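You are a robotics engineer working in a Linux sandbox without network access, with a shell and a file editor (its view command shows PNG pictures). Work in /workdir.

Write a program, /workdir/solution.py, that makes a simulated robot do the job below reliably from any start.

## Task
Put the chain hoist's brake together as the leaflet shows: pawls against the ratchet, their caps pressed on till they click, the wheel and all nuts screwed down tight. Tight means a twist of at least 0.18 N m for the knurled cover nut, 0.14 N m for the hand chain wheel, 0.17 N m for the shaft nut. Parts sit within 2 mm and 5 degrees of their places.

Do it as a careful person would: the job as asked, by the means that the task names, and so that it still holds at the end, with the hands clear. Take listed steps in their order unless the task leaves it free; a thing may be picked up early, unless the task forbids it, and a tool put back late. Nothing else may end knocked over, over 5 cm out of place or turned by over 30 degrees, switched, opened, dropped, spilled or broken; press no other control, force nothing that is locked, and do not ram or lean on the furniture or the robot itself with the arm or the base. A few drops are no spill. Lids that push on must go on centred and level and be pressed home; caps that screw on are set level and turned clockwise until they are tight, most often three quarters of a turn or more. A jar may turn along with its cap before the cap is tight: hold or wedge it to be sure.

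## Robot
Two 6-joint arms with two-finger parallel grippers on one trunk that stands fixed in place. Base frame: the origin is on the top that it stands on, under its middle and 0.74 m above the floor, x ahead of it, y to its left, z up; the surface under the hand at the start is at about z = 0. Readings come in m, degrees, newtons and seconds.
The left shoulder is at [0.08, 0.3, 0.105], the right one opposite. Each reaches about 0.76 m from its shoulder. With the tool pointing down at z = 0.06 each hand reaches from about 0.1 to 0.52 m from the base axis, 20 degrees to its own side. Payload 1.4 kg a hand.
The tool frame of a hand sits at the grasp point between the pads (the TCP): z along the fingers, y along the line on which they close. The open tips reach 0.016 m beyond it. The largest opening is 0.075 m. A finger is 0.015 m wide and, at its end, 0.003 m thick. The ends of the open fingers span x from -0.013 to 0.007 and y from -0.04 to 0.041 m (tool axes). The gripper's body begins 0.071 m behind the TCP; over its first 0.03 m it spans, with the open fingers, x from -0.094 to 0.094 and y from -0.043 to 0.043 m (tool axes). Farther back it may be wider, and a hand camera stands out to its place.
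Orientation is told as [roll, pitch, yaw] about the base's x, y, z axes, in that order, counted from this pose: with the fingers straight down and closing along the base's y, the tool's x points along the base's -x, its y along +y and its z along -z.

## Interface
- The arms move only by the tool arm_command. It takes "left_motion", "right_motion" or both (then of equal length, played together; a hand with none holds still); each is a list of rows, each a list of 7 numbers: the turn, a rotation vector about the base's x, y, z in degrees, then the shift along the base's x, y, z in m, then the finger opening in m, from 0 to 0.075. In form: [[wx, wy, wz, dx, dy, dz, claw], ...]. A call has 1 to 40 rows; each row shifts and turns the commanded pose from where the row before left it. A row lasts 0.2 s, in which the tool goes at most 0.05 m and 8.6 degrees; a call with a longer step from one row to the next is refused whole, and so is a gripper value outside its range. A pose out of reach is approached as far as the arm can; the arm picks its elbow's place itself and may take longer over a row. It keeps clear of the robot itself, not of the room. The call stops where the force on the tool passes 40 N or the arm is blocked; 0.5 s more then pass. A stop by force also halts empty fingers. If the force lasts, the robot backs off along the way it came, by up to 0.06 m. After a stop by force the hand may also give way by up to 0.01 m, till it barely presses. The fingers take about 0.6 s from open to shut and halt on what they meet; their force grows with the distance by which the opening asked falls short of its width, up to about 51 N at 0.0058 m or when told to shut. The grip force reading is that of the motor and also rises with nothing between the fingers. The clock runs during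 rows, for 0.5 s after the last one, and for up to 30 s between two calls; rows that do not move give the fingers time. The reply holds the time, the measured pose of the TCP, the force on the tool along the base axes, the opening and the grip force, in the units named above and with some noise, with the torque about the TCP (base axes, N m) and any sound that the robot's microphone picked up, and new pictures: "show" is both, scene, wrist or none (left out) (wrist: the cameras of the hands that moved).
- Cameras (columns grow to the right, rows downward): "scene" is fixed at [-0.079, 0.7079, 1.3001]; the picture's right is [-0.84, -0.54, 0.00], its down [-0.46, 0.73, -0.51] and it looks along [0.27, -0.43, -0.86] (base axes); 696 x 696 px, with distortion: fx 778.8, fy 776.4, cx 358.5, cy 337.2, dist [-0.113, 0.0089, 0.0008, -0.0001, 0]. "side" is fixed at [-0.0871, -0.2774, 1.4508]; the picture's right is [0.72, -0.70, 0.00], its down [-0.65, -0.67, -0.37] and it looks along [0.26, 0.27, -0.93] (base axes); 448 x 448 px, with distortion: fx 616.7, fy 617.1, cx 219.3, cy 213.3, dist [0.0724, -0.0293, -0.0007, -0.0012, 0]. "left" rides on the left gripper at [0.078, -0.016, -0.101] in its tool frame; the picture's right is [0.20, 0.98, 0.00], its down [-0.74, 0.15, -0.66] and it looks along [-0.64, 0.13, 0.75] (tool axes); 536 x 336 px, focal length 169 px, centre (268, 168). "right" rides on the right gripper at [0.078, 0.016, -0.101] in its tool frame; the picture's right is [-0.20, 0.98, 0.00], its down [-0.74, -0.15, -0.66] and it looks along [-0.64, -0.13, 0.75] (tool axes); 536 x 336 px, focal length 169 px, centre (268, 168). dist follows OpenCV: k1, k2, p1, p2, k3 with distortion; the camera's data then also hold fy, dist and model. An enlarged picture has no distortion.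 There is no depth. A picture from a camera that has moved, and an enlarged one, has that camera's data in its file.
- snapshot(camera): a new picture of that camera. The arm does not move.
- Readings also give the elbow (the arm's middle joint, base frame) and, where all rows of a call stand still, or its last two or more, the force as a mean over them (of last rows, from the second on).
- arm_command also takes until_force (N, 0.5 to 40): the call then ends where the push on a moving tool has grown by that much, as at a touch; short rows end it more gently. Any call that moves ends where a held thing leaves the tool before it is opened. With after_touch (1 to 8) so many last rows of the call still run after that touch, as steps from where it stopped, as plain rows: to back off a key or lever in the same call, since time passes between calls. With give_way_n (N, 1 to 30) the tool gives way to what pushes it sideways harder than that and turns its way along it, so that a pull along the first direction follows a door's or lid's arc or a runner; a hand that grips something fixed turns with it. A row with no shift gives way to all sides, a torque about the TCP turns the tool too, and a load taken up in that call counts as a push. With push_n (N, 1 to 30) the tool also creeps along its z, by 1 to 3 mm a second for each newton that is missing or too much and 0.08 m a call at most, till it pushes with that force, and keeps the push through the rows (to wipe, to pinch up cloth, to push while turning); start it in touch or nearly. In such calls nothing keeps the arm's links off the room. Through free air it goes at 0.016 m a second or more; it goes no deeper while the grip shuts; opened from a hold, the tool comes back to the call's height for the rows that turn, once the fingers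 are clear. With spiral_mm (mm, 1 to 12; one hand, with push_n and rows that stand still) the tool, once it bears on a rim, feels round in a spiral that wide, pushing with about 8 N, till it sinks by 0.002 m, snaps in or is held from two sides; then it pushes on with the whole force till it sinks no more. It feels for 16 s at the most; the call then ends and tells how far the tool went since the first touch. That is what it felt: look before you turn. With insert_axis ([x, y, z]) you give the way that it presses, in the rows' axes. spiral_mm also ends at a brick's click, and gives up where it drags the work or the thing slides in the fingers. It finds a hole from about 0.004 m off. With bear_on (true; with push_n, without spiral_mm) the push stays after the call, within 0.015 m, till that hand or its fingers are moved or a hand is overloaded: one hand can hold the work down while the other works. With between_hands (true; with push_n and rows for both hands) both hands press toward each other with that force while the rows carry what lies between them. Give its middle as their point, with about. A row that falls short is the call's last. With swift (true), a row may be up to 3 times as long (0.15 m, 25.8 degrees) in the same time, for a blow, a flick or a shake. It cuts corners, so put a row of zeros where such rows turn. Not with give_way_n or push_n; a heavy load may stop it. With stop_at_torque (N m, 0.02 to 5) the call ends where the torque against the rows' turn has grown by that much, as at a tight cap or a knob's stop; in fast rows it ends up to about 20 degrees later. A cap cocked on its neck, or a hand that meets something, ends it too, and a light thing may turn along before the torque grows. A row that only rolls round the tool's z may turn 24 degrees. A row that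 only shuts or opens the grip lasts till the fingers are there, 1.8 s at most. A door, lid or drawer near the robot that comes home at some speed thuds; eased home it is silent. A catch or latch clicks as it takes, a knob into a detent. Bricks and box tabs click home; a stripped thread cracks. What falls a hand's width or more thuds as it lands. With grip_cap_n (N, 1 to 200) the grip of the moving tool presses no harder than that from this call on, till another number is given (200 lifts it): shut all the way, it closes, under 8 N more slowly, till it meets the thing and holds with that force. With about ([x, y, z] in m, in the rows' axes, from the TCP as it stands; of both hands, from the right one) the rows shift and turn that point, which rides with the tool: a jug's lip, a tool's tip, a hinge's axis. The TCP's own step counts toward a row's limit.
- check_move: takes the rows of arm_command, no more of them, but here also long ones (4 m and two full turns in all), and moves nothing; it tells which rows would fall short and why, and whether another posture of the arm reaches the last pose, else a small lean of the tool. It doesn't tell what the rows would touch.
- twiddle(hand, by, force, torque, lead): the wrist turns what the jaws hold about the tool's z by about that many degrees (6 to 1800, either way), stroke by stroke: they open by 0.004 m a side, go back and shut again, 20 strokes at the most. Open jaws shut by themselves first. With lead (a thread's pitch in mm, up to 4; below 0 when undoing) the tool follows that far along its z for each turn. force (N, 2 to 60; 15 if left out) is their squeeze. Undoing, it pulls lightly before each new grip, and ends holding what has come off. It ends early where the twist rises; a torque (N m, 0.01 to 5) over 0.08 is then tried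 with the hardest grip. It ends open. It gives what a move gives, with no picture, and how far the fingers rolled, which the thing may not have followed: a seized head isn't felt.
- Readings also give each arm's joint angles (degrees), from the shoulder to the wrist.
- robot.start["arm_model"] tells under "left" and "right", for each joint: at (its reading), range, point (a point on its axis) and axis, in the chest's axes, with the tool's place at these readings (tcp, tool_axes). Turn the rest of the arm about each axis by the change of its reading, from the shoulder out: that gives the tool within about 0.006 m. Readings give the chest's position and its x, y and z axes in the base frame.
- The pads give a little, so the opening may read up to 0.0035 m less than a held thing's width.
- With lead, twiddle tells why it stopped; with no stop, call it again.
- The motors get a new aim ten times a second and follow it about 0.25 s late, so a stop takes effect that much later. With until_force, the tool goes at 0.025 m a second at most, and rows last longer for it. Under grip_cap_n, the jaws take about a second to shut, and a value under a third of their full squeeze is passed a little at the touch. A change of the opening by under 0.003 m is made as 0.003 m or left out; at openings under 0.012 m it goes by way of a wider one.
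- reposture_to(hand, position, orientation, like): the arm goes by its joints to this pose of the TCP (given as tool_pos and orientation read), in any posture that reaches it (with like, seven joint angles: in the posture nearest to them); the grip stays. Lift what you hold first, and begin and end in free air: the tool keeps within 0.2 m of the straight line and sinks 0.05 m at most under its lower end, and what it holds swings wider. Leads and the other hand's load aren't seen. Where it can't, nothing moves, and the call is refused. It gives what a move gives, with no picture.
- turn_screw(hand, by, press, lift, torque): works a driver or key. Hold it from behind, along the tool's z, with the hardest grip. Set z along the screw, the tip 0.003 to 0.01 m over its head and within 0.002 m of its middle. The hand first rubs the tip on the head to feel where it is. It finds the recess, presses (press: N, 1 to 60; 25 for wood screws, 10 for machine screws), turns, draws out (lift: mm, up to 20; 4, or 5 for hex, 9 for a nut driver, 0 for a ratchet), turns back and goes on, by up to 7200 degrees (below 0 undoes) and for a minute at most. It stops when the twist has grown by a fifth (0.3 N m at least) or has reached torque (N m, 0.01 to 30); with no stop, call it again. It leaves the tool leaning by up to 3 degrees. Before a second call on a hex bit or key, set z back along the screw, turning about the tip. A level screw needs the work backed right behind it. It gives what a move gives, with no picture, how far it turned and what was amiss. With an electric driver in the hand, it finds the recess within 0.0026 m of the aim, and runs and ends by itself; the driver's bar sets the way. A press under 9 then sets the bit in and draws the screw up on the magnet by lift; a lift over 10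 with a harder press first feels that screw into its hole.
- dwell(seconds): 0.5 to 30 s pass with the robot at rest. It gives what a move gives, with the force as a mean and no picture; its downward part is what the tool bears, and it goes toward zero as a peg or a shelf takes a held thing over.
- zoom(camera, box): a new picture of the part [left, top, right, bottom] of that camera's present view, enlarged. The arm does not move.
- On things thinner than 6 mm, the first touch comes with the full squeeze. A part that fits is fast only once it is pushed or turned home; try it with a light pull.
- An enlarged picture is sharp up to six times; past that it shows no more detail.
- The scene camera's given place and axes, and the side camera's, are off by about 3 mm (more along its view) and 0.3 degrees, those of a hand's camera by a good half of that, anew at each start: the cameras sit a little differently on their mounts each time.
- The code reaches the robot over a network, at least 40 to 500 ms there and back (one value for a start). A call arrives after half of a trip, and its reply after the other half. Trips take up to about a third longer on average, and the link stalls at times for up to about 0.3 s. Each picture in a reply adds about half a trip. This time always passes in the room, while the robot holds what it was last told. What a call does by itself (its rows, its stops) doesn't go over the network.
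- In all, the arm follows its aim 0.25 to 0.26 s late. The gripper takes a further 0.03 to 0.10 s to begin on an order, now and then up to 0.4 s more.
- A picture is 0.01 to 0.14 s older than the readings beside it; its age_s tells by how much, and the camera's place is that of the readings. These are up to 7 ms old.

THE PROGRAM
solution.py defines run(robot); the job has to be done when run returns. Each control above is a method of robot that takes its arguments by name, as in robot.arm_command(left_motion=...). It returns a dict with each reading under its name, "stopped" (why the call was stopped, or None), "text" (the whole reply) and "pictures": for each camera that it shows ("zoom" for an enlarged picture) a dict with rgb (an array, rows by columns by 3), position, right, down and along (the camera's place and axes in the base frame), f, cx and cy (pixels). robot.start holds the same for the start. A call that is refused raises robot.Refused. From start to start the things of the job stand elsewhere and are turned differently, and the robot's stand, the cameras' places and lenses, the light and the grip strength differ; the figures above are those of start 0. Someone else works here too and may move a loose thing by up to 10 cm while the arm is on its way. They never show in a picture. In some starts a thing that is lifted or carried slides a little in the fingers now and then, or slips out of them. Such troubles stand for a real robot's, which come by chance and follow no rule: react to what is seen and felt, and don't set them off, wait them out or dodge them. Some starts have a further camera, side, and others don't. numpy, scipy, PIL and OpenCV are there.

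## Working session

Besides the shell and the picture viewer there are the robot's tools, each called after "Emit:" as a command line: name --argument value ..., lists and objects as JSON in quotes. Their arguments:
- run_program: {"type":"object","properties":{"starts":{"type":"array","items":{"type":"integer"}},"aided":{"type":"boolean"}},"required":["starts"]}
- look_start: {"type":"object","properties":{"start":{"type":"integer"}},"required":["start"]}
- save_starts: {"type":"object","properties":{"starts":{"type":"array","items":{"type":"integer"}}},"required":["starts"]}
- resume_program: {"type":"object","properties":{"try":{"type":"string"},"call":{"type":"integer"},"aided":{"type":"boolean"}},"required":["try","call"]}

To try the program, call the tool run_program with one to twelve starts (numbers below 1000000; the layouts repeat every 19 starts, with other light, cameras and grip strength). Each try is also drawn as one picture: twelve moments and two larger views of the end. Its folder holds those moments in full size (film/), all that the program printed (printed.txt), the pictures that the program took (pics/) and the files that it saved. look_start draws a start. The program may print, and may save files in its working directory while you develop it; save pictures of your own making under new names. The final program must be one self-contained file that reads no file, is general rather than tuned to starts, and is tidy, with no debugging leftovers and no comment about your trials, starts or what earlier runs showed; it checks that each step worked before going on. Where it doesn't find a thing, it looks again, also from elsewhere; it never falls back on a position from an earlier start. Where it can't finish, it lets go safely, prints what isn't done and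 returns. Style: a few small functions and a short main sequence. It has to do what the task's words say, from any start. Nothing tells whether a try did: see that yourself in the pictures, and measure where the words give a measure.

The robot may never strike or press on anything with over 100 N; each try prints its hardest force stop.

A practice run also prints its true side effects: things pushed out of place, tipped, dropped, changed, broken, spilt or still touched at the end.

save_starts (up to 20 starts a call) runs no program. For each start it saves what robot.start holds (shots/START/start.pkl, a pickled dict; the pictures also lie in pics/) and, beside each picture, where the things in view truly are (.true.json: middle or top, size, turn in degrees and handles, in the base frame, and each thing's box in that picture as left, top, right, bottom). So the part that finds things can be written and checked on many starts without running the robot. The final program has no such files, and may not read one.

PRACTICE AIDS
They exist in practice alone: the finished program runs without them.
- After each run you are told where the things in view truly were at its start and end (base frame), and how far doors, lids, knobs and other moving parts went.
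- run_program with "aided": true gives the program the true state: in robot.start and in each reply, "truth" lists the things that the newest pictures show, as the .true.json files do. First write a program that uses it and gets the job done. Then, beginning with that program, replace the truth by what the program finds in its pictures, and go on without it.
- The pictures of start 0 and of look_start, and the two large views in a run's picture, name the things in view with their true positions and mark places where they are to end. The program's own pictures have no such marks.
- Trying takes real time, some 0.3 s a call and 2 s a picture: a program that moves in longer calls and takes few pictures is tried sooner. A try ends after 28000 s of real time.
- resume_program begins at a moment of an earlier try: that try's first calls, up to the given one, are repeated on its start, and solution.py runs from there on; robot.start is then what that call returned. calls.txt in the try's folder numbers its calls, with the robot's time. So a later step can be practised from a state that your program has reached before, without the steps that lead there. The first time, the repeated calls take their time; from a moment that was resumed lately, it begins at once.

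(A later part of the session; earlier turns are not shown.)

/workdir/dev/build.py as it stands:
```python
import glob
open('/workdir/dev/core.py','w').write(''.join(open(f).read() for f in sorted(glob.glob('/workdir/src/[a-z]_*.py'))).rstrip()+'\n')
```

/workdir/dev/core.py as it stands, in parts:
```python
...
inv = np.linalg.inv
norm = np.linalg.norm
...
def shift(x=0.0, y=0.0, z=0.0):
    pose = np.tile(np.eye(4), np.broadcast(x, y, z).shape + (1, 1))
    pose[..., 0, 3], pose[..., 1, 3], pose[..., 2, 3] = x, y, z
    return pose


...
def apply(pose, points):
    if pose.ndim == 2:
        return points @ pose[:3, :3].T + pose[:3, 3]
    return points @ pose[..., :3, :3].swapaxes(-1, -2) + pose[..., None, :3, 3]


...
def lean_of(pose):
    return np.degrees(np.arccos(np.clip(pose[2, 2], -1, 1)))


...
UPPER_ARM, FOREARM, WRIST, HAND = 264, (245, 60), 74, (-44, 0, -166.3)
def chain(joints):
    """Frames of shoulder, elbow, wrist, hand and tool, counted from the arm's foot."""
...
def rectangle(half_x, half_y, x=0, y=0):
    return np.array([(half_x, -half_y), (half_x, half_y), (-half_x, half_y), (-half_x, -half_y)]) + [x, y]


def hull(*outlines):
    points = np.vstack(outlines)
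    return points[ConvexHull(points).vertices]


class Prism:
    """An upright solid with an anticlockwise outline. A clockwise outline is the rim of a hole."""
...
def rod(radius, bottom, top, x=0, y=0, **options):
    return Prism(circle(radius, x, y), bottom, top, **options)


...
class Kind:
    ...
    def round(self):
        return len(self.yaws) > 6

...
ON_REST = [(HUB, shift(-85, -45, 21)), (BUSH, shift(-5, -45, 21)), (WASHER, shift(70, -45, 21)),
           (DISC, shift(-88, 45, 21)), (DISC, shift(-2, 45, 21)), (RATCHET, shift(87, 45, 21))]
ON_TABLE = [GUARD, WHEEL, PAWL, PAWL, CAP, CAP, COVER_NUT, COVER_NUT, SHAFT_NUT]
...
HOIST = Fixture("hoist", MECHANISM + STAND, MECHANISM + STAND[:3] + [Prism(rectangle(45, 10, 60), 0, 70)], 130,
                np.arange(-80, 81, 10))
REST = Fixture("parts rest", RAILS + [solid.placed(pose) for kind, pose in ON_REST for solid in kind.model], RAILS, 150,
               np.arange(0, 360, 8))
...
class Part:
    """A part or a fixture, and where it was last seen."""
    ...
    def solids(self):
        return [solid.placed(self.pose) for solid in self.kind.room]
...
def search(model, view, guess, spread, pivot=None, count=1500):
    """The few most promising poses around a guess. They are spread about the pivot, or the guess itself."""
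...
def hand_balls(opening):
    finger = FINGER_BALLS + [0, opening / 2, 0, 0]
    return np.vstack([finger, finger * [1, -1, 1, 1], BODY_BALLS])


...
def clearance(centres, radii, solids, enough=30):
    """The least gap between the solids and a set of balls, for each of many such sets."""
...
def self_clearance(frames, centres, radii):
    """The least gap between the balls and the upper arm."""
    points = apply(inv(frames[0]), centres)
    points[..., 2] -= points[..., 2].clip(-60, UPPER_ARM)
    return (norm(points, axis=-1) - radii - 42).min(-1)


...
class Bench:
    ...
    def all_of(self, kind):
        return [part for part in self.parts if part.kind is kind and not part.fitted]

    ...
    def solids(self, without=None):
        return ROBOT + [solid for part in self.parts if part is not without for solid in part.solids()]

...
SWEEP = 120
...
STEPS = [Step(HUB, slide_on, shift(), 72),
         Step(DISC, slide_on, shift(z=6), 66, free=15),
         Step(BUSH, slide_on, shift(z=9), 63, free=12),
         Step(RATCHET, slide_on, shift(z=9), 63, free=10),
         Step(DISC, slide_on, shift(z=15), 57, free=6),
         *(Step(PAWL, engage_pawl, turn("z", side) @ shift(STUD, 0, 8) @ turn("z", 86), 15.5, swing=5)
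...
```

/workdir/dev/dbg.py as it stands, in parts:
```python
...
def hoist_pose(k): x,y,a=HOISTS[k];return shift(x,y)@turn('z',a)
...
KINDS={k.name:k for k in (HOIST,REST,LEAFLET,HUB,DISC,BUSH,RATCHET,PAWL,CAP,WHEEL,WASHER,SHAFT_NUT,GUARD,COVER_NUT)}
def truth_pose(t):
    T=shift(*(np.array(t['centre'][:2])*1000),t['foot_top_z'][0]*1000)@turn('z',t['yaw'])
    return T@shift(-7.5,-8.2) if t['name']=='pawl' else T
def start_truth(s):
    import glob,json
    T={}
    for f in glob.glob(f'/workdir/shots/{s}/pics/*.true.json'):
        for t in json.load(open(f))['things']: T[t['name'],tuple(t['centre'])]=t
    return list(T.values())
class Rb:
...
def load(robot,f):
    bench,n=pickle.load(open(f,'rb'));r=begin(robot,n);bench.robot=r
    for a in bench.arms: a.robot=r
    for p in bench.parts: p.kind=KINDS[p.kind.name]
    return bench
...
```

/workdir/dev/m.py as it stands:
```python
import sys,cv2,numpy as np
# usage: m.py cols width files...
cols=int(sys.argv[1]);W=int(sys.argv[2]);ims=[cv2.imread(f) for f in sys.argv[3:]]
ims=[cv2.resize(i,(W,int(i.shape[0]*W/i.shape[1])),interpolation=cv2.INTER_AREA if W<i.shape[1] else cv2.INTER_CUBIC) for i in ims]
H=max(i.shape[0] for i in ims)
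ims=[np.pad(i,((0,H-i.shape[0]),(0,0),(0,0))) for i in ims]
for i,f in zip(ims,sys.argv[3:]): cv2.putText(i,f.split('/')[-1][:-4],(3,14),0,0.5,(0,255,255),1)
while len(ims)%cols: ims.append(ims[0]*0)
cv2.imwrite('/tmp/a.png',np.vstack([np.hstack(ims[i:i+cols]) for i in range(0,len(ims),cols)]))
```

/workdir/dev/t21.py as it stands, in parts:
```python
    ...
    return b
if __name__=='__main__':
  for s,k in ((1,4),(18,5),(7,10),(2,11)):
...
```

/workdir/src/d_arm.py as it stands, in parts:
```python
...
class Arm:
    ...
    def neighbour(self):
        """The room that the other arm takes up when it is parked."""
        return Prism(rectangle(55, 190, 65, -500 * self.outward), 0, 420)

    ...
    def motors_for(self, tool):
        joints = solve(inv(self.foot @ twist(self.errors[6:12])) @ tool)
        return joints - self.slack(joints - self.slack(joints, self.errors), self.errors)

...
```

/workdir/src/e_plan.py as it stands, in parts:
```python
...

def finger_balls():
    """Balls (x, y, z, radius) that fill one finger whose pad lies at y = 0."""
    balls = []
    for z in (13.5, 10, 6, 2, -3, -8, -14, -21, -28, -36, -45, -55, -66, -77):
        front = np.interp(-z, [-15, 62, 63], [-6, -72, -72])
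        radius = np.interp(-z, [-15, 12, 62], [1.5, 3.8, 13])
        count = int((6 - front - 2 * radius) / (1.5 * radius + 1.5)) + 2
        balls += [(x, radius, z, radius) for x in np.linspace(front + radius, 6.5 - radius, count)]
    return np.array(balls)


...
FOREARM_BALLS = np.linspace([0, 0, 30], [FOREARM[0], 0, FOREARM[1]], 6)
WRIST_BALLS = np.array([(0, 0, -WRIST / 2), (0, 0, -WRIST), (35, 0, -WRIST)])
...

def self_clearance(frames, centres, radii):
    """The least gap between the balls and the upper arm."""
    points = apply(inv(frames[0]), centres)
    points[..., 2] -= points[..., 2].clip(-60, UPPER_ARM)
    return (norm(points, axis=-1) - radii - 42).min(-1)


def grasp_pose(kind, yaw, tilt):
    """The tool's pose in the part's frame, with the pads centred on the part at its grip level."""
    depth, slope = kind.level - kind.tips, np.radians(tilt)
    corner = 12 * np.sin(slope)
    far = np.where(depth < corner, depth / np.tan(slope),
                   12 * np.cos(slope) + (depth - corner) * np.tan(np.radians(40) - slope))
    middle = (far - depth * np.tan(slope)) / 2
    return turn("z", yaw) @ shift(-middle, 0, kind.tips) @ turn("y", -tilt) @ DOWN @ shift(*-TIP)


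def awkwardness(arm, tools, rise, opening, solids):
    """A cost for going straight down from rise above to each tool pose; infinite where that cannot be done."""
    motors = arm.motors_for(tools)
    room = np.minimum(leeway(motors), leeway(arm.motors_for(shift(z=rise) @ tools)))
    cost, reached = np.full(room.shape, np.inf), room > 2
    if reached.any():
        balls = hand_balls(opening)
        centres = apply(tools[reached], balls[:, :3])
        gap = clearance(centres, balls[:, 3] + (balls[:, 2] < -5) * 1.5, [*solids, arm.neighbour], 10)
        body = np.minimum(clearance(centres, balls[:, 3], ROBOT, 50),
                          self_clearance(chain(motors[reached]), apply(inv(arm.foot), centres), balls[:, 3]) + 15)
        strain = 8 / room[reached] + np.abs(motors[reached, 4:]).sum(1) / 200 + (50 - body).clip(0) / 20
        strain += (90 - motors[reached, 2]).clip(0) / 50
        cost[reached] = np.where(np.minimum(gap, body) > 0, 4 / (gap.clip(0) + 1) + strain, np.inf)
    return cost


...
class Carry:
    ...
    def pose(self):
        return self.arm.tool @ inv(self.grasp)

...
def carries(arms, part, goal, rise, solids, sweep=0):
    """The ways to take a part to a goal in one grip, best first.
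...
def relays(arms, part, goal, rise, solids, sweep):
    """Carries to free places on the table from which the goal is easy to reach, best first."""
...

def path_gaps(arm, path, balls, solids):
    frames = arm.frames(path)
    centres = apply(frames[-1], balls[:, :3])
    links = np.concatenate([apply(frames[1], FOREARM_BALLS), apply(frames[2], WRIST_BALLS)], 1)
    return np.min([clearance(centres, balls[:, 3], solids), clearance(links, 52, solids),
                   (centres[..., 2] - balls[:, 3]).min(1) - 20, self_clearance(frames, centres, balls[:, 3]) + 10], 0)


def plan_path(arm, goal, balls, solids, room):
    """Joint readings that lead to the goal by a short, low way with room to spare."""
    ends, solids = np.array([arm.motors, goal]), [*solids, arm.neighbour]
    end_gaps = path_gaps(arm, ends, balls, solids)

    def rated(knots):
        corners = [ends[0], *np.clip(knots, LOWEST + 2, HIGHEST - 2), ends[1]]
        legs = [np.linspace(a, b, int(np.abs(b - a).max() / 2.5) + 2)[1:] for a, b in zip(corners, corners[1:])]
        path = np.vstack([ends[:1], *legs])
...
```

Emit:
run_program --starts '[0,1,2,3]'

```text
start 0: the program crashed; ended at 6 s after 2 calls; force stops 1, the hardest at 62 N; side effects: none; picture: runs/032_start0/film.png
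truly, at the start (base frame, m): brake hub middle [0.356, 0.449, 0.03], turned -123.0 degrees; friction disc middle [0.433, 0.403, 0.023], turned -123.0 degrees; friction disc middle [0.387, 0.331, 0.023], turned -123.0 degrees; bronze bush middle [0.313, 0.382, 0.024], turned -123.0 degrees; ratchet ring middle [0.338, 0.256, 0.024], turned -123.0 degrees; check washer middle [0.272, 0.32, 0.023], turned -123.0 degrees; pawl middle [0.218, -0.125, 0.004], turned -79.0 degrees; pawl middle [0.311, -0.098, 0.004], turned -75.0 degrees; wheel guard middle [0.45, -0.26, 0.009], turned 173.0 degrees; pawl cap middle [0.317, -0.181, 0.006], turned -78.0 degrees; knurled cover nut middle [0.382, -0.164, 0.007], turned -86.0 degrees; pawl cap middle [0.127, -0.219, 0.006], turned 119.0 degrees; knurled cover nut middle [0.279, -0.396, 0.007], turned 31.0 degrees; hand chain wheel middle [0.499, -0.104, 0.02], turned -2.0 degrees; shaft nut middle [0.1, -0.002, 0.006], turned -113.0 degrees; brake parts rest middle [0.348, 0.354, 0.011], turned -123.0 degrees
truly, at the end (base frame, m): brake hub middle [0.356, 0.449, 0.03], turned -123.0 degrees; friction disc middle [0.433, 0.403, 0.023], turned -123.0 degrees; friction disc middle [0.387, 0.331, 0.023], turned -123.0 degrees; bronze bush middle [0.313, 0.382, 0.024], turned -123.0 degrees; ratchet ring middle [0.338, 0.256, 0.024], turned -123.0 degrees; check washer middle [0.272, 0.32, 0.023], turned -123.0 degrees; pawl middle [0.218, -0.125, 0.004], turned -79.0 degrees; pawl middle [0.311, -0.098, 0.004], turned -75.0 degrees; wheel guard middle [0.45, -0.26, 0.009], turned 173.0 degrees; pawl cap middle [0.317, -0.181, 0.006], turned -78.0 degrees; knurled cover nut middle [0.382, -0.164, 0.007], turned -86.0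 degrees; pawl cap middle [0.127, -0.219, 0.006], turned 119.0 degrees; knurled cover nut middle [0.279, -0.396, 0.007], turned 31.0 degrees; hand chain wheel middle [0.499, -0.104, 0.02], turned -2.0 degrees; shaft nut middle [0.1, -0.002, 0.006], turned -113.0 degrees; brake parts rest middle [0.348, 0.354, 0.011], turned -123.0 degrees
Traceback (most recent call last):
  File "solution.py", line 6, in run
    b.travel(arm,tp((280,100*arm.outward,120),-45*arm.outward,25),40)
    ~~~~~~~~^^^^^^^^^^^^^^^^^^^^^^^^^^^^^^^^^^^^^^^^^^^^^^^^^^^^^^^^^
  File "/workdir/dev/core.py", line 1058, in travel
    self.drive(arm, tool, opening)
    ~~~~~~~~~~^^^^^^^^^^^^^^^^^^^^
  File "/workdir/dev/core.py", line 1068, in drive
    raise Trouble(f"the {arm.side} arm was stopped on its way: {arm.reply['stopped']}")
core.Trouble: the left arm was stopped on its way: stopped in row 7 (left hand): the force on the tool passed its limit at 62 N (the readings are from after the stop); the commanded pose is now the measured one

start 1: the program ran to its end; ended at 38 s after 426 calls; force stops 0; side effects: none; picture: runs/032_start1/film.png
truly, at the start (base frame, m): brake hub middle [0.187, 0.467, 0.03], turned -81.0 degrees; friction disc middle [0.276, 0.485, 0.023], turned -81.0 degrees; friction disc middle [0.29, 0.4, 0.023], turned -81.0 degrees; bronze bush middle [0.201, 0.389, 0.024], turned -81.0 degrees; ratchet ring middle [0.305, 0.313, 0.024], turned -81.0 degrees; check washer middle [0.213, 0.315, 0.023], turned -81.0 degrees; pawl middle [0.215, 0.072, 0.004], turned -118.0 degrees; pawl middle [0.21, -0.046, 0.004], turned -68.0 degrees; wheel guard middle [0.57, -0.104, 0.009], turned -80.0 degrees; pawl cap middle [0.165, -0.077, 0.006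], turned 2.0 degrees; knurled cover nut middle [0.276, -0.206, 0.007], turned 167.0 degrees; pawl cap middle [0.195, -0.188, 0.006], turned 109.0 degrees; knurled cover nut middle [0.366, -0.233, 0.007], turned -144.0 degrees; hand chain wheel middle [0.347, -0.082, 0.02], turned -99.0 degrees; shaft nut middle [0.23, 0.197, 0.006], turned -146.0 degrees; brake parts rest middle [0.246, 0.391, 0.011], turned -81.0 degrees
truly, at the end (base frame, m): brake hub middle [0.187, 0.467, 0.03], turned -81.0 degrees; friction disc middle [0.276, 0.485, 0.023], turned -81.0 degrees; friction disc middle [0.29, 0.4, 0.023], turned -81.0 degrees; bronze bush middle [0.201, 0.389, 0.024], turned -81.0 degrees; ratchet ring middle [0.305, 0.313, 0.024], turned -81.0 degrees; check washer middle [0.213, 0.315, 0.023], turned -81.0 degrees; pawl middle [0.215, 0.072, 0.004], turned -118.0 degrees; pawl middle [0.21, -0.046, 0.004], turned -68.0 degrees; wheel guard middle [0.57, -0.104, 0.009], turned -80.0 degrees; pawl cap middle [0.165, -0.077, 0.006], turned 2.0 degrees; knurled cover nut middle [0.276, -0.206, 0.007], turned 167.0 degrees; pawl cap middle [0.195, -0.188, 0.006], turned 109.0 degrees; knurled cover nut middle [0.366, -0.233, 0.007], turned -144.0 degrees; hand chain wheel middle [0.347, -0.082, 0.02], turned -99.0 degrees; shaft nut middle [0.23, 0.197, 0.006], turned -146.0 degrees; chalk flask middle [0.1, -0.88, 0.051], turned -90.0 degrees

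start 2: the program crashed; ended at 6 s after 2 calls; force stops 1, the hardest at 62 N; side effects: none; picture: runs/032_start2/film.png
truly, at the start (base frame, m): brake hub middle [0.204, 0.489, 0.03], turned -83.0 degrees; friction disc middle [0.293, 0.503, 0.023], turned -83.0 degrees; friction disc middle [0.304, 0.418, 0.023], turned -83.0 degrees; bronze bush middle [0.215, 0.41, 0.024], turned -83.0 degrees; ratchet ring middle [0.316, 0.33, 0.024], turned -83.0 degrees; check washer middle [0.224, 0.335, 0.023], turned -83.0 degrees; pawl middle [0.204, 0.047, 0.004], turned -124.0 degrees; pawl middle [0.23, -0.057, 0.004], turned -60.0 degrees; wheel guard middle [0.582, -0.061, 0.009], turned 106.0 degrees; pawl cap middle [0.21, -0.185, 0.006], turned -3.0 degrees; knurled cover nut middle [0.303, -0.204, 0.007], turned -97.0 degrees; pawl cap middle [0.196, -0.123, 0.006], turned 153.0 degrees; knurled cover nut middle [0.459, -0.119, 0.007], turned 0.0 degrees; hand chain wheel middle [0.356, -0.064, 0.02], turned -5.0 degrees; shaft nut middle [0.168, -0.015, 0.006], turned -19.0 degrees; brake parts rest middle [0.26, 0.41, 0.011], turned -83.0 degrees
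truly, at the end (base frame, m): brake hub middle [0.204, 0.489, 0.03], turned -83.0 degrees; friction disc middle [0.293, 0.503, 0.023], turned -83.0 degrees; friction disc middle [0.304, 0.418, 0.023], turned -83.0 degrees; bronze bush middle [0.215, 0.41, 0.024], turned -83.0 degrees; ratchet ring middle [0.316, 0.33, 0.024], turned -83.0 degrees; check washer middle [0.224, 0.335, 0.023], turned -83.0 degrees; pawl middle [0.204, 0.047, 0.004], turned -124.0 degrees; pawl middle [0.23, -0.057, 0.004], turned -60.0 degrees; wheel guard middle [0.582, -0.061, 0.009], turned 106.0 degrees; pawl cap middle [0.21, -0.185, 0.006], turned -3.0 degrees; knurled cover nut middle [0.303, -0.204, 0.007], turned -97.0 degrees; pawl cap middle [0.196, -0.123, 0.006], turned 153.0 degrees; knurled cover nut middle [0.459, -0.119, 0.007], turned 0.0 degrees; hand chain wheel middle [0.356, -0.064, 0.02], turned -5.0 degrees; shaft nut middle [0.168, -0.015, 0.006], turned -19.0 degrees; brake parts rest middle [0.26, 0.41, 0.011], turned -83.0 degrees
Traceback (most recent call last):
  File "solution.py", line 6, in run
    b.travel(arm,tp((280,100*arm.outward,120),-45*arm.outward,25),40)
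    ~~~~~~~~^^^^^^^^^^^^^^^^^^^^^^^^^^^^^^^^^^^^^^^^^^^^^^^^^^^^^^^^^
  File "/workdir/dev/core.py", line 1058, in travel
    self.drive(arm, tool, opening)
    ~~~~~~~~~~^^^^^^^^^^^^^^^^^^^^
  File "/workdir/dev/core.py", line 1068, in drive
    raise Trouble(f"the {arm.side} arm was stopped on its way: {arm.reply['stopped']}")
core.Trouble: the left arm was stopped on its way: stopped in row 7 (left hand): the force on the tool passed its limit at 62 N (the readings are from after the stop); the commanded pose is now the measured one

start 3: the program ran to its end; ended at 73 s after 426 calls; force stops 0; side effects: none; picture: runs/032_start3/film.png
truly, at the start (base frame, m): brake hub middle [0.268, 0.466, 0.03], turned -101.0 degrees; friction disc middle [0.357, 0.453, 0.023], turned -101.0 degrees; friction disc middle [0.342, 0.368, 0.023], turned -101.0 degrees; bronze bush middle [0.254, 0.388, 0.024], turned -101.0 degrees; ratchet ring middle [0.325, 0.281, 0.024], turned -101.0 degrees; check washer middle [0.24, 0.314, 0.023], turned -101.0 degrees; pawl middle [0.147, -0.037, 0.004], turned -86.0 degrees; pawl middle [0.082, -0.034, 0.004], turned -80.0 degrees; wheel guard middle [0.196, -0.353, 0.009], turned 74.0 degrees; pawl cap middle [0.029, -0.094, 0.006], turned 60.0 degrees; knurled cover nut middle [0.194, -0.219, 0.007], turned -106.0 degrees; pawl cap middle [-0.007, -0.181, 0.006], turned -177.0 degrees; knurled cover nut middle [0.367, -0.226, 0.007], turned 18.0 degrees; hand chain wheel middle [0.368, -0.072, 0.02], turned 166.0 degrees; shaft nut middle [0.152, 0.034, 0.006], turned 126.0 degrees; brake parts rest middle [0.297, 0.374, 0.011], turned -101.0 degrees
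truly, at the end (base frame, m): brake hub middle [0.268, 0.466, 0.03], turned -101.0 degrees; friction disc middle [0.357, 0.453, 0.023], turned -101.0 degrees; friction disc middle [0.342, 0.368, 0.023], turned -101.0 degrees; bronze bush middle [0.254, 0.388, 0.024], turned -101.0 degrees; ratchet ring middle [0.325, 0.281, 0.024], turned -101.0 degrees; check washer middle [0.24, 0.314, 0.023], turned -101.0 degrees; pawl middle [0.147, -0.037, 0.004], turned -86.0 degrees; pawl middle [0.082, -0.034, 0.004], turned -80.0 degrees; wheel guard middle [0.196, -0.353, 0.009], turned 74.0 degrees; pawl cap middle [0.029, -0.094, 0.006], turned 60.0 degrees; knurled cover nut middle [0.194, -0.219, 0.007], turned -106.0 degrees; pawl cap middle [-0.007, -0.181, 0.006], turned -177.0 degrees; knurled cover nut middle [0.367, -0.226, 0.007], turned 18.0 degrees; hand chain wheel middle [0.368, -0.072, 0.02], turned 166.0 degrees; shaft nut middle [0.152, 0.034, 0.006], turned 126.0 degrees; chalk flask middle [0.05, -0.93, 0.051], turned -90.0 degrees
```

```bash
cd /workdir && python3 dev/m.py 3 420 runs/032_start1/base300.png runs/032_start1/base-300.png runs/032_start1/base0.png; cat > dev/t23.py <<'EOF'
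from dbg import *
import re,collections
D=sum([pickle.load(open(f'/workdir/runs/032_start{s}/cm.pkl','rb')) for s in (1,3)],[])
if __name__=='__main__':
    C=collections.Counter(re.sub(r'-?\d+\.?\d*','#',d[4])[-330:] for d in D)
    for t,n in C.most_common(9): print(n,repr(t))
    print(D[0][3]);print([d[4] for d in D if 'clear' in d[4]][0])
EOF
cd dev; python3 t23.py
```

```text
611 'every row is in reach'
71 "right hand would fall short: row # (row #: the arm would meet the robot's body; short by # m and # degrees; no clear posture reaches the last pose from here; it does with the tool turned by [#, #, #] degrees about the base axes)"
52 "right hand would fall short: row # (row #: the arm would meet the robot's body; short by # m and # degrees; no clear posture reaches the last pose from here)"
23 "right hand would fall short: row #, # (row #: the arm would meet the robot's body; short by # m and # degrees; no clear posture reaches the last pose from here; it does with the tool turned by [#, #, #] degrees about the base axes)"
14 "right hand would fall short: row #, # (row #: the arm would meet the robot's body; short by # m and # degrees; no clear posture reaches the last pose from here)"
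12 "right hand would fall short: row #, #, #, # (row #: the arm would meet the robot's body; short by # m and # degrees; no clear posture reaches the last pose from here; it does with the tool turned by [#, #, #] degrees about the base axes)"
11 "right hand would fall short: row #, # (row #: the arm would meet the robot's body; short by # m and # degrees; another posture of the arm reaches the last pose)"
9 "right hand would fall short: row #, #, # (row #: the arm would meet the robot's body; short by # m and # degrees; no clear posture reaches the last pose from here; it does with the tool turned by [#, #, #] degrees about the base axes)"
9 "right hand would fall short: row #, #, # (row #: the arm would meet the robot's body; short by # m and # degrees; no clear posture reaches the last pose from here)"
[84.46 23.27 71.16 84.77  0.61  0.84]
right hand would fall short: row 6 (row 6: the arm would meet the robot's body; short by 0.044 m and 14.0 degrees; no clear posture reaches the last pose from here)
```

View /tmp/a.png

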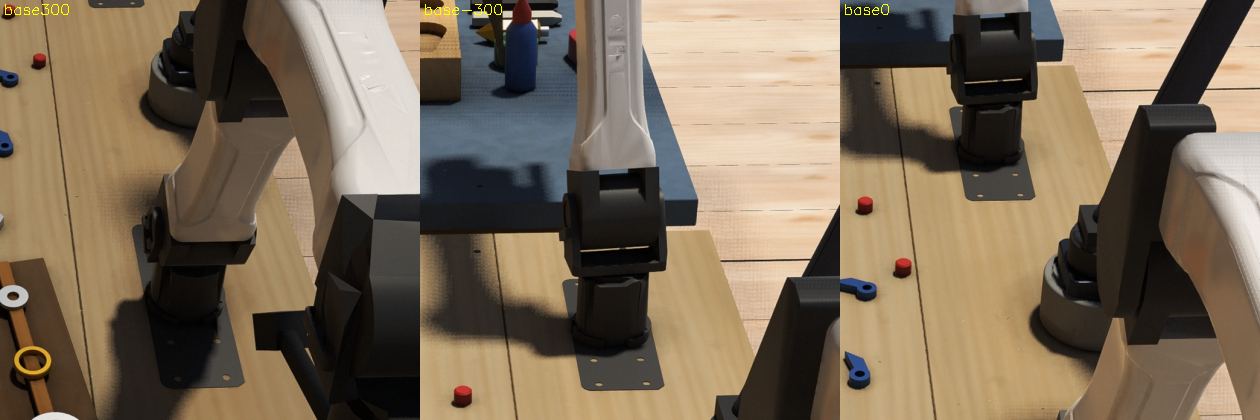

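```bash
cd /workdir/dev && cat > t24.py <<'EOF'
from t23 import *
foot=shift(60,-300);ofoot=shift(60,300)
def seg(P,a,b):
    a,b=np.array(a,float),np.array(b,float);t=((P-a)@(b-a)/((b-a)@(b-a))).clip(0,1);return norm(P-a-t[:,None]*(b-a),axis=1)
F=[];Y=[]
B=hand_balls(40)
for side,T,q,oq,text in D:
    bad='no clear posture' in text or bool(re.search(r'row [\d, ]*6 \(',text))
    c=apply(T,B[:,:3]);fr=[foot@f for f in chain(q)];of=[ofoot@f for f in chain(oq)]
    L=np.concatenate([apply(fr[1],np.linspace([0,0,30],[245,0,60],14)),apply(fr[2],WRIST_BALLS)])
    up=np.linspace(fr[0][:3,3],fr[1][:3,3],8)
    g=lambda a,b:(seg(c,a,b)-B[:,3]).min()
    F.append([g((0,0,0),(0,0,40)),g((0,0,60),(0,0,500)),seg(L,(0,0,0),(0,0,900)).min(),g((60,300,0),(60,300,50)),g(of[0][:3,3],of[0][:3,3]+[0,0,1]),g(of[0][:3,3],of[1][:3,3]),
       min(seg(L,of[0][:3,3],of[1][:3,3]).min(),999),g((60,-300,0),(60,-300,50)),g(fr[0][:3,3],fr[0][:3,3]+[0,0,1]),g(fr[0][:3,3],fr[1][:3,3]),(c[:,2]-B[:,3]).min()]);Y.append(bad)
F=np.array(F);Y=np.array(Y);N='trunkfoot pole linkpole obase oshoulder oupper linkoupper base shoulder upper table'.split()
if __name__=='__main__':
    print(Y.sum(),len(Y))
    for i,n in enumerate(N): print(n,'least allowed',np.sort(F[~Y,i])[:6].round())
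    lim=np.array([np.sort(F[~Y,i])[0] for i in range(len(N))]);lim[-1]=-99
    ex=(F-lim)[Y];print('refused: excess over least allowed');e=ex.min(1);k=ex.argmin(1)
    for i,n in enumerate(N[:-1]): print(n,(k==i).sum(),np.sort(e[k==i])[::-1][:22].round().astype(int))
EOF
python3 t24.py
```

```text
229 840
trunkfoot least allowed [47. 48. 54. 56. 57. 57.]
pole least allowed [-1.  0.  2.  3.  3.  4.]
linkpole least allowed [29. 32. 33. 35. 36. 36.]
obase least allowed [50. 59. 62. 67. 74. 74.]
oshoulder least allowed [55. 60. 61. 65. 69. 69.]
oupper least allowed [55. 60. 61. 62. 63. 65.]
linkoupper least allowed [139. 144. 146. 151. 154. 154.]
base least allowed [56. 60. 62. 65. 65. 65.]
shoulder least allowed [21. 25. 31. 32. 36. 36.]
upper least allowed [19. 20. 21. 24. 24. 26.]
table least allowed [-20. -20. -19. -18. -18. -17.]
refused: excess over least allowed
trunkfoot 43 [25 25 24 21 17 15 13 10  9  9  8  8  7  6  1 -1 -1 -1 -1 -2 -2 -3]
pole 13 [70 52 36 30 26 17 15 14  9  4  2  1 -2]
linkpole 20 [24 23 22 21 17 16 15 12 12 11 10  9  7  4  4  3  3  0  0 -1]
obase 11 [ 31  25  17  11  11   2  -1  -2 -15 -16 -18]
oshoulder 3 [27 -5 -5]
oupper 14 [ 36  23  22   8   6   0   0   0  -6  -6  -9 -12 -17 -19]
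linkoupper 38 [55 47 36 23 21 17 16 16 15 13 11 10 10  5  4  3  3  3  2  1  1 -1]
base 43 [59 49 44 41 41 40 36 33 31 27 26 23 19 19 18 17 17 16 16 16 15 14]
shoulder 29 [52 47 44 43 40 29 28 22 15 15 14 14 12 11 10 10  6  6  5  5  1  1]
upper 15 [ 38  30  25  20  17  14  10   9   6   1   1   0  -3  -9 -13]
```

```bash
cd /workdir/dev && cat > t25.py <<'EOF'
from t23 import *
from scipy.optimize import minimize
foot=shift(60,-300);ofoot=shift(60,300)
D=[d for d in D if 'every row' in d[4] or ('no clear' in d[4] and 'body' in d[4])]
Y=np.array(['no clear' in d[4] for d in D]);T=np.array([d[1] for d in D]);Q=np.array([d[2] for d in D])
B=hand_balls(40);B=B[B[:,3]>3][::2];C=apply(T,B[:,:3]);fr=[foot@f for f in chain(Q)]
L=np.concatenate([apply(fr[1],np.linspace([0,0,30],[245,0,60],10)),apply(fr[2],WRIST_BALLS)],1)
def seg(P,a,b):
    a,b=np.array(a,float)[...,None,:],np.array(b,float)[...,None,:];t=(((P-a)*(b-a)).sum(-1)/((b-a)**2).sum(-1)).clip(0,1);return norm(P-a-t[...,None]*(b-a),axis=-1)
of=[ofoot@f for f in chain(D[0][3])]
fixed=np.array([(seg(C,(60,300,0),(60,300,110))-B[:,3]).min(1),(seg(C,of[0][:3,3],of[1][:3,3])-B[:,3]).min(1),(seg(C,(60,-300,0),(60,-300,60))-B[:,3]).min(1),(seg(C,fr[0][:,:3,3],fr[1][:,:3,3])-B[:,3]).min(1),seg(L[:,-3:],fr[0][:,:3,3],fr[1][:,:3,3]).min(1)]).T
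def gaps(p):
    return np.c_[fixed-p[:5],(seg(C,(p[5],0,0),(p[5],0,p[6]))-B[:,3]).min(1)-p[7],(seg(C,(p[8],0,0),(p[9],0,500))-B[:,3]).min(1)-p[10],seg(L,(p[8],0,0),(p[9],0,500)).min(1)-p[11],seg(L,(p[5],0,0),(p[5],0,p[6])).min(1)-p[12]]
def loss(p):
    g=gaps(p).min(1)/4;return np.log(0.02+np.where(Y,1/(1+np.exp(g.clip(-30,30))),1/(1+np.exp(-g.clip(-30,30))))).sum()*-1
p=np.array([60,60,65,25,80,0,60,55,0,-100,20,50,80.]);g=np.random.default_rng(0);l=loss(p)
for i in range(2500):
    q=p+g.normal(size=13)*g.choice([2,6,20])*(g.random(13)<.2);m=loss(q)
    if m<l: p,l=q,m
print(p.round(),l);G=gaps(p);m=G.min(1);k=G.argmin(1)
for i,n in enumerate('obase oupper base upper wristupper trunk pole linkpole linktrunk'.split()): print(n,((k==i)&Y).sum(),'refused worst',np.sort(m[(k==i)&Y])[::-1][:8].round(),'allowed worst',np.sort(m[(k==i)&~Y])[:8].round())
for i in np.argsort(-m*Y)[:12]: print(m[i].round(),T[i,:3,3].round(),Q[i].round(),D[i][4][28:95])
EOF
OMP_NUM_THREADS=1 python3 t25.py
```

```text
[ 64.   6.  77.  37.  77. -18.  50.  61. -24. -67.  17.  74.  82.] 164.86070594763447
obase 68 refused worst [33. 29. 24. 23. 22. 21. 18. 17.] allowed worst [-26. -23. -13. -10. -10.  -8.  -8.  -8.]
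oupper 0 refused worst [] allowed worst []
base 52 refused worst [26. 21. 19. 18. 11. 10.  8.  6.] allowed worst [-14. -13.  -9.  -8.  -7.  -4.  -2.   1.]
upper 14 refused worst [  2.  -2.  -5.  -6.  -7.  -7.  -8. -10.] allowed worst [-3.  4.  6.  6.  6.  8.  9.  9.]
wristupper 0 refused worst [] allowed worst []
trunk 28 refused worst [19.  2.  1. -2. -3. -6. -6. -8.] allowed worst [-4. -1. -0.  2.  2.  4.  4. 10.]
pole 3 refused worst [ -6.  -7. -24.] allowed worst [ 6. 11. 12. 12. 18. 20. 22. 23.]
linkpole 26 refused worst [ 26.  14.  14.  -3.  -9. -10. -17. -30.] allowed worst [-3.  5.  6.  7. 11. 14. 15. 15.]
linktrunk 0 refused worst [] allowed worst []
33.0 [ 53. 156.  18.] [85. 46. 65. 72. 31. 95.]  row 6 (row 6: the arm would meet the robot's body; short by 0.01 m
29.0 [ 53. 151.  25.] [85. 31. 90. 41. 27. 53.]  row 6 (row 6: the arm would meet the robot's body; short by 0.005 
26.0 [ 56. 113.   4.] [92. 38. 81. 55.  3. 23.]  row 6 (row 6: the arm would meet the robot's body; short by 0.004 
26.0 [  73. -152.   17.] [ 83. -22. 146.  61.  16. 109.]  row 6 (row 6: the arm would meet the robot's body; short by 0.006 
24.0 [ 96. 164.   6.] [84. 49. 62. 72. 20. 95.]  row 6 (row 6: the arm would meet the robot's body; short by 0.019 
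23.0 [ 72. 157.  18.] [82. 36. 83. 49. 32. 67.]  row 6 (row 6: the arm would meet the robot's body; short by 0.01 m
22.0 [105. 190.   6.] [ 85.  39.  80.  43. -14. -70.]  row 6 (row 6: the arm would meet the robot's body; short by 0.025 
21.0 [ 182. -397.   36.] [-67. -33. 151.  57.  41.  82.]  row 3, 4, 5, 6 (row 3: the arm would meet the robot's body; short 
21.0 [ 76. 147.  25.] [92. 46. 63. 70.  3. 63.]  row 6 (row 6: the arm would meet the robot's body; short by 0.014 
19.0 [117. 187.  12.] [ 81.  29.  99.  14.   1. -19.]  row 6 (row 6: the arm would meet the robot's body; short by 0.004 
19.0 [158. -94.   5.] [ 75. -12. 145.  28. -17. -12.]  row 6 (row 6: the arm would meet the robot's body; short by 0.004 
18.0 [ 37. 193.  64.] [ 91.  42.  60.  70.  18. 107.]  row 6 (row 6: the arm would meet the robot's body; short by 0.039 
```

```bash
cd /workdir/dev && python3 - <<'EOF'
s=open('t25.py').read()
s=s.replace("B=B[B[:,3]>3][::2]","B=B[::2]")
s=s.replace("def gaps(p):","""def box(y,hx,hy,top):
    d=np.abs(C-[60,y,0])-[hx,hy,top];return (norm(d.clip(0),axis=-1)+d.max(-1).clip(None,0)-B[:,3]).min(1)
def gaps(p):""")
s=s.replace(".min(1)-p[12]]",".min(1)-p[12],box(300,p[13],p[14],p[15])-p[16],box(-300,p[13],p[14],p[15])-p[17]]")
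s=s.replace("p=np.array([60,60,65,25,80,0,60,55,0,-100,20,50,80.])","p=np.array([55,55,60,33,77,-18,50,61,-24,-67,17,74,82,36,100,20,20,20.])").replace("size=13","size=18").replace("random(13)","random(18)").replace("linktrunk'","linktrunk oplate plate'").replace("[:12]: print","[:6]: print").replace("2500","2000")
open('t25.py','w').write(s)
EOF
OMP_NUM_THREADS=1 python3 t25.py
```

```text
[-61. -49.  52.  41.  35. -17.  62.  56. -18. -91.  20.  75.  81.  20.  92.  37.  26.  22.] 50.420267639080386
obase 0 refused worst [] allowed worst []
oupper 0 refused worst [] allowed worst []
base 2 refused worst [-12. -18.] allowed worst [13. 29. 74.]
upper 43 refused worst [ 7.  4.  1.  1.  1. -0. -1. -3.] allowed worst [-8. -2. -1.  0.  0.  1.  1.  2.]
wristupper 0 refused worst [] allowed worst []
trunk 27 refused worst [ 5.  3. -5. -5. -6. -6. -7. -8.] allowed worst [-4. -0.  0.  1.  2.  5.  6.  7.]
pole 2 refused worst [-5. -9.] allowed worst [ 7. 12. 16. 16. 19. 20. 25. 26.]
linkpole 23 refused worst [  0.  -7. -10. -28. -42. -42. -46. -47.] allowed worst [ 7.  9. 10. 11. 14. 16. 22. 23.]
linktrunk 0 refused worst [] allowed worst []
oplate 73 refused worst [10.  8.  3.  1. -0. -2. -2. -3.] allowed worst [-14.  -4.  -2.   0.   0.   0.   2.   2.]
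plate 21 refused worst [ 1. -1. -2. -3. -3. -4. -4. -7.] allowed worst [-9. -5. -1.  2.  7.  9. 15. 15.]
10.0 [ 56. 113.   4.] [92. 38. 81. 55.  3. 23.]  row 6 (row 6: the arm would meet the robot's body; short by 0.004 
8.0 [194. 232.   1.] [79. 60. 42. 63.  5. 74.]  row 6 (row 6: the arm would meet the robot's body; short by 0.005 
7.0 [ 146. -243.   83.] [ 29. -47. 142.  71.  13.  41.]  row 5, 6 (row 5: the arm would meet the robot's body; short by 0.0
5.0 [ -8. 137.   9.] [ 95.  24. 106.  20.  17.  27.]  row 6 (row 6: the arm would meet the robot's body; short by 0.027 
4.0 [ 175. -236.   58.] [ 10. -51. 150.  66.  29.  85.]  row 6 (row 6: the arm would meet the robot's body; short by 0.003 
3.0 [-28. -82.  64.] [109. -21. 137.  43.  -8. -53.]  row 6 (row 6: the arm would meet the robot's body; short by 0.013 
```

```bash
cd /workdir/dev && cat > t26.py <<'EOF'
from t23 import *
foot=shift(60,-300)
D=[d for d in D if 'every row' in d[4] or ('no clear' in d[4] and 'body' in d[4])]
Y=np.array(['no clear' in d[4] for d in D]);T=np.array([d[1] for d in D]);Q=np.array([d[2] for d in D])
B=hand_balls(40);C=apply(T,B[:,:3]);F=chain(Q);fr=[foot@f for f in F]
L=np.concatenate([apply(fr[1],FOREARM_BALLS),apply(fr[2],WRIST_BALLS)],1)
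S=self_clearance(F,apply(inv(foot),C),B[:,3])
def gaps(p):
    feet=[Prism(rectangle(hx,hy,60,y),0,t) for y in (300,-300) for hx,hy,t in (p[0:3],p[3:6])]
    tr=[rod(p[6],0,p[7],p[8])];pole=[rod(p[9],0,900,p[10])]
    return np.c_[clearance(C,B[:,3],feet,40)-p[11],clearance(C,B[:,3],tr,40)-p[11],clearance(C,B[:,3],pole,40)-p[11],clearance(L,p[12],pole+tr,40),S-p[13]]
def loss(p):
    g=gaps(p).min(1)/3;return np.log(0.02+np.where(Y,1/(1+np.exp(g.clip(-30,30))),1/(1+np.exp(-g.clip(-30,30))))).sum()*-1
p=np.array([36,100,15,36,60,50,45,70,-17,20,-45,15,52,0.]);g=np.random.default_rng(0);l=loss(p)
for i in range(700):
    q=p+g.normal(size=14)*g.choice([2,5,12])*(g.random(14)<.2);q[[0,1,2,3,4,5,6,7,9]]=q[[0,1,2,3,4,5,6,7,9]].clip(3);m=loss(q)
    if m<l: p,l=q,m
print(p.round(),l);G=gaps(p);m=G.min(1);k=G.argmin(1)
for i,n in enumerate('feet trunk pole links upper'.split()): print(n,((k==i)&Y).sum(),'refused worst',np.sort(m[(k==i)&Y])[::-1][:8].round(),'allowed worst',np.sort(m[(k==i)&~Y])[:8].round())
EOF
time OMP_NUM_THREADS=1 python3 t26.py
```

```text
[ 12.  98.  41.  24.  69.  47.  27.  74.  -8.  23. -68.  19.  59. -16.] 74.38752195563025
feet 96 refused worst [10.  5.  5.  3.  2.  1. -1. -1.] allowed worst [-32.  -4.  -4.  -4.  -4.  -1.  -0.  -0.]
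trunk 21 refused worst [ 6. -0. -1. -3. -3. -6. -6. -7.] allowed worst [-1.  0.  0.  1.  2.  5.  6.  6.]
pole 10 refused worst [  9.  -7. -14. -14. -25. -39. -41. -44.] allowed worst [ 3.  3.  5.  9. 10. 12. 14. 14.]
links 21 refused worst [ -6.  -9. -37. -42. -45. -47. -47. -48.] allowed worst [ 4.  7.  8.  9.  9. 19. 21. 21.]
upper 43 refused worst [11.  9.  6.  6.  5.  4.  4.  2.] allowed worst [-10. -10.  -8.  -7.  -6.  -5.  -4.  -4.]
real	0m11.552s
user	0m7.689s
sys	0m3.012s
```

```bash
cd /workdir && python3 - <<'EOF'
def sub(f,a,b,n=1):
    s=open(f).read(); assert a in s,(f,a); open(f,'w').write(s.replace(a,b,n))
f='src/e_plan.py'
s=open(f).read()
a=s.index('TILTS =');b=s.index('def finger_balls')
s=s[:a]+'''TILTS = np.arange(5, 46, 5)
MARGIN = 6
FEET = (300, -300)
ROBOT = [rod(50, 0, 60, -5), rod(22, 0, 900, -55), *(rod(40, 0, 160, 60, y) for y in FEET)]
KEEP_OUT = [rod(48, 0, 93, -8), rod(42, 0, 900, -62), *(rod(52, 0, 160, 60, y) for y in FEET),
            *(Prism(hull(rectangle(33, 117, 60, y), rectangle(44, 90, 60, y)), 0, 62) for y in FEET)]


'''+s[b:]
a=s.index('def self_clearance');b=s.index('def grasp_pose')
s=s[:a]+'''def link_balls(frames):
    return np.concatenate([apply(frames[1], FOREARM_BALLS), apply(frames[2], WRIST_BALLS)], 1)


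def self_clearance(arm, motors, balls):
    """By how much the arm stays out of the room that the robot keeps round itself, going by its readings."""
    frames = [arm.foot @ frame for frame in chain(motors)]
    centres = apply(frames[-1], balls[:, :3])
    off_upper_arm = apply(inv(frames[0]), centres)
    off_upper_arm[..., 2] -= off_upper_arm[..., 2].clip(-60, UPPER_ARM)
    return np.min([(norm(off_upper_arm, axis=-1) - balls[:, 3] - 36).min(-1), clearance(centres, balls[:, 3], KEEP_OUT, 40),
                   clearance(link_balls(frames), 40, KEEP_OUT[:2], 40)], 0)


'''+s[b:]
s=s.replace('''        body = np.minimum(clearance(centres, balls[:, 3], ROBOT, 50),
                          self_clearance(chain(motors[reached]), apply(inv(arm.foot), centres), balls[:, 3]) + 15)
''','''        gap = np.minimum(gap, (centres[..., 2] - balls[:, 3])[:, balls[:, 2] < -50].min(1) - 4)
        body = self_clearance(arm, motors[reached], balls) + 8
''').replace("(50 - body).clip(0) / 20","(35 - body).clip(0) / 10")
a=s.index('def path_gaps');b=s.index('def plan_path')
s=s[:a]+'''def path_gaps(arm, path, balls, solids):
    frames = arm.frames(path)
    centres = apply(frames[-1], balls[:, :3])
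    return np.min([clearance(centres, balls[:, 3], solids), clearance(link_balls(frames), 52, solids),
                   (centres[..., 2] - balls[:, 3]).min(1) - 20, self_clearance(arm, path, balls) + 5], 0)


'''+s[b:]
open(f,'w').write(s)
sub('src/d_arm.py','Prism(rectangle(55, 190, 65, -500 * self.outward), 0, 420)','Prism(rectangle(50, 200, 62, -485 * self.outward), 0, 420)')
EOF
python3 dev/build.py; ls shots | tr '\n' ' '; cat > dev/t27.py <<'EOF'
from dbg import *
import json,glob
def world(s):
    b=Bench(Rb(s));T=start_truth(s);b.parts=[Part(HOIST,hoist_pose(s%19))]+[Part(KINDS[t['name']],truth_pose(t)) for t in T if t['name'] in KINDS and KINDS[t['name']] in ON_TABLE]
    r=[t for t in T if 'parts rest' in t['name']]
    if r: R=truth_pose(r[0]);b.parts+=[Part(REST,R)]+[Part(k,R@p) for k,p in ON_REST]
    for a in b.arms: a.errors[11]=-12
    return b
if __name__=='__main__':
  for s in map(int,sys.argv[1:]):
    b=world(s);out=[]
    for st in STEPS:
        goal,rise,sweep=st.goal(b),st.clear+11,SWEEP if st.pitch else 0;P=b.all_of(st.kind)
        if not P: out.append(st.kind.name+':unknown');continue
        w=sorted([c for p in P for c in carries(b.arms,p,goal,rise,b.solids(p),sweep)],key=lambda c:c.cost);t=''
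        if not w or w[0].cost>9: w=sorted([c for p in P for c in relays(b.arms,p,goal,rise,b.solids(p),sweep)],key=lambda c:c.cost);t='R'
        if not w: out.append(f'{st.kind.name}:NONE{P[0].pose[:2,3].round()}');p=P[0]
        else:
            c=w[0];p=c.part;g=self_clearance(c.arm,c.arm.motors_for(p.pose@c.grasp)[None],hand_balls(min(75,st.kind.width+12)))[0]
            if t or c.cost>5 or g<12: out.append(f'{st.kind.name.split()[-1]}:{t}{c.cost:.1f}/{c.arm.side[0]}{180-lean_of(c.grasp):.0f}'+(f'/g{g:.0f}' if g<12 else ''))
        p.pose=goal;p.fitted=True
    print(s,*out,flush=True)
EOF
cd dev; (OMP_NUM_THREADS=1 python3 t27.py 0 1 2 3 4 5 6 7 8 9 > /tmp/o1 2>&1 & OMP_NUM_THREADS=1 python3 t27.py 10 11 12 13 14 15 16 17 18 > /tmp/o2 2>&1; wait); cat /tmp/o1 /tmp/o2
```

```text
0 1 10 11 12 13 14 15 16 17 18 2 3 4 5 6 7 8 9 0 pawl:7.0/r35 cap:5.1/l35/g1 wheel:R7.4/r25 nut:6.5/r45
1 pawl:R4.8/r20 wheel:6.0/l45 wheel guard:NONE[ 570. -104.] nut:5.6/l40 nut:6.5/l40
2 pawl:R5.8/r20 wheel:6.0/l45 wheel guard:NONE[582. -61.] nut:5.7/l40 nut:6.0/l40
3 pawl:R5.5/r20 pawl:5.7/r40 cap:4.4/l25/g3 wheel:6.2/l40 nut:5.3/l40 nut:5.9/l40
4 pawl:5.4/r25 wheel:6.0/r45 nut:6.9/r30/g3 nut:5.7/r40 nut:6.1/r40
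5 pawl:R5.4/r25 wheel:R7.3/r25 nut:5.0/l40 nut:7.0/r45
6 pawl:5.6/r35 wheel:R6.6/r25 nut:5.3/l40 nut:6.1/r45
7 pawl:5.2/r25 wheel:6.0/r45 shaft nut:NONE[ 154. -302.] guard:6.3/r40 nut:5.7/r40 nut:5.6/r40
8 wheel:5.7/r45 nut:5.7/r40 nut:5.0/r35
9 pawl:R5.0/r20 wheel:6.1/l45 nut:6.1/l40 nut:7.5/l45
10 pawl:R6.2/l15 wheel:5.7/l45 guard:5.1/r35 nut:5.7/l40
11 pawl:R5.4/r20 wheel:5.9/l45 nut:6.2/l45 nut:6.3/r45
12 pawl:R5.6/r20 cap:7.8/l45/g4 wheel:5.8/l45 nut:5.4/l40 nut:6.2/r45
13 pawl:R7.1/l20 pawl:5.8/l30/g1 wheel:5.4/r45 nut:5.2/l40
14 pawl:5.3/r25 pawl:4.9/l35/g10 wheel:6.1/r45 nut:5.6/r40 nut:6.8/r40
15 pawl:R5.3/r20 wheel:5.4/l45 nut:6.6/r45
16 pawl:5.6/r35 wheel:R6.6/r25 nut:5.1/l40 nut:5.9/r45
17 pawl:6.2/r35 cap:5.7/l35/g-8 wheel:6.7/l45 nut:6.0/r45
18 pawl:5.1/l20 pawl:NONE[109. 197.] cap:5.2/l20/g-5 wheel:6.0/l45 nut:6.1/l40
```

```bash
cd /workdir/runs && g(){ awk -v a=$2 -v b=$3 '$1>=a&&$1<=b' 031_start$1/dev.txt | grep -v "exact\|found" | sed -E 's/, /,/g; s/ +/ /g' | cut -d' ' -f1,3- | cut -c1-$4; }; g 5 599 625 150; echo; n=$(grep -m1 "TROUBLE" 031_start14/dev.txt | cut -d' ' -f1); g 14 $((n-14)) $((n+14)) 170; echo; n=$(grep -m1 "not on its thread" 031_start2/dev.txt | cut -d' ' -f1); g 2 $((n-16)) $((n+2)) 170
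```

```text
599 creep [ 0.46 -0.34 18.37] [3.4,-6.7,1.0]
600 creep [ 1.17 -0.52 17.86] [1.6,-6.3,5.2]
601 spiral [-8.53 -0.99 -0.37 1.28 -2.4 14.62] left w 30.0 None
603 TROUBLE the hand chain wheel came out of the hand hand chain wheel [([0.36,0.05,0.135],-64.0,0,[0.116,0.155])]

249 creep [-0.13 0.33 40.61] [-0.7,1.4,-1.5]
250 creep [ 0.06 -0. 30.53] [4.4,-7.0,3.6]
251 creep [-0.17 0.1 22.83] [2.1,-4.0,2.1]
252 creep [-0.36 0.02 12.46] [4.0,-6.4,1.8]
253 creep [ 0.78 -0.9 7.69] [3.3,-4.8,1.7]
254 creep [ 0.44 -0.73 3.39] [1.8,-4.9,1.3]
255 creep [-0.8 0.14 2.23] [-1.0,-0.1,-0.1]
256 creep [-1.13 0.37 2.12] [2.1,-2.9,4.0]
257 spiral [ 5.17 3.66 -0.76 -2.49 0.94 0.57] left w 49.4 None
261 gauge left 0.54 [ 0.06 -0.05 -0.13 -0.61 -0.16 -0.32] [ 369.71 -153.89 119.68]
262 sight left 0.72 [-2.68 -3.89 -0.1 -0.74 0.35 2.8 ] [ 370.88 -154.31 102.8 ]
262 SEAT 0.72 [-2.7 -3.87 -0.91 -0.73 0.36 2.8 ]
263 TROUBLE the friction disc does not sit right friction disc [([0.362,-0.153,0.104],166.0,4,[0.099,0.108]),([0.36,-0.151,0.093],-140.0,0,[0.091,0.094])]

592 gauge left 0.5 [ 0.3 -0.11 0.24 -0.22 0.66 -0.06] [361.42 151.13 119.94]
592 aligned [ 0.03 0.16 -0.21 -1.35 -0.05 56.46] left w 29.7 None
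593 creep [-1.3 0.04 54.02] [0.9,-1.5,-0.1]
594 creep [-1.51 0.15 52.11] [2.5,-1.9,-1.0]
595 creep [-1.45 0.22 48.95] [2.2,-2.9,-1.2]
596 creep [-1.54 -0.33 45.05] [2.6,-3.4,-0.7]
597 creep [-1.37 0.3 41.41] [3.0,-1.8,-0.3]
598 creep [-1.27 0.19 39.68] [1.4,-2.6,1.4]
599 creep [ 0.12 0.55 39.33] [0.4,-2.9,6.0]
600 spiral [-2.87 -5.05 0.52 1.2 -1.79 8.76] left w 30.1 None
601 stroke True [ 5.57 -2.12 -118.44 1.11 0.71 6.51] [-0.24,0.36,0.13] left w 30.1 None
602 pulled 6.5 1.0 [3.4,4.8,0.7] left w 30.1 None
608 TROUBLE the hand chain wheel is not on its thread hand chain wheel [([0.36,0.15,0.134],-28.0,0,[0.115,0.154])]
```

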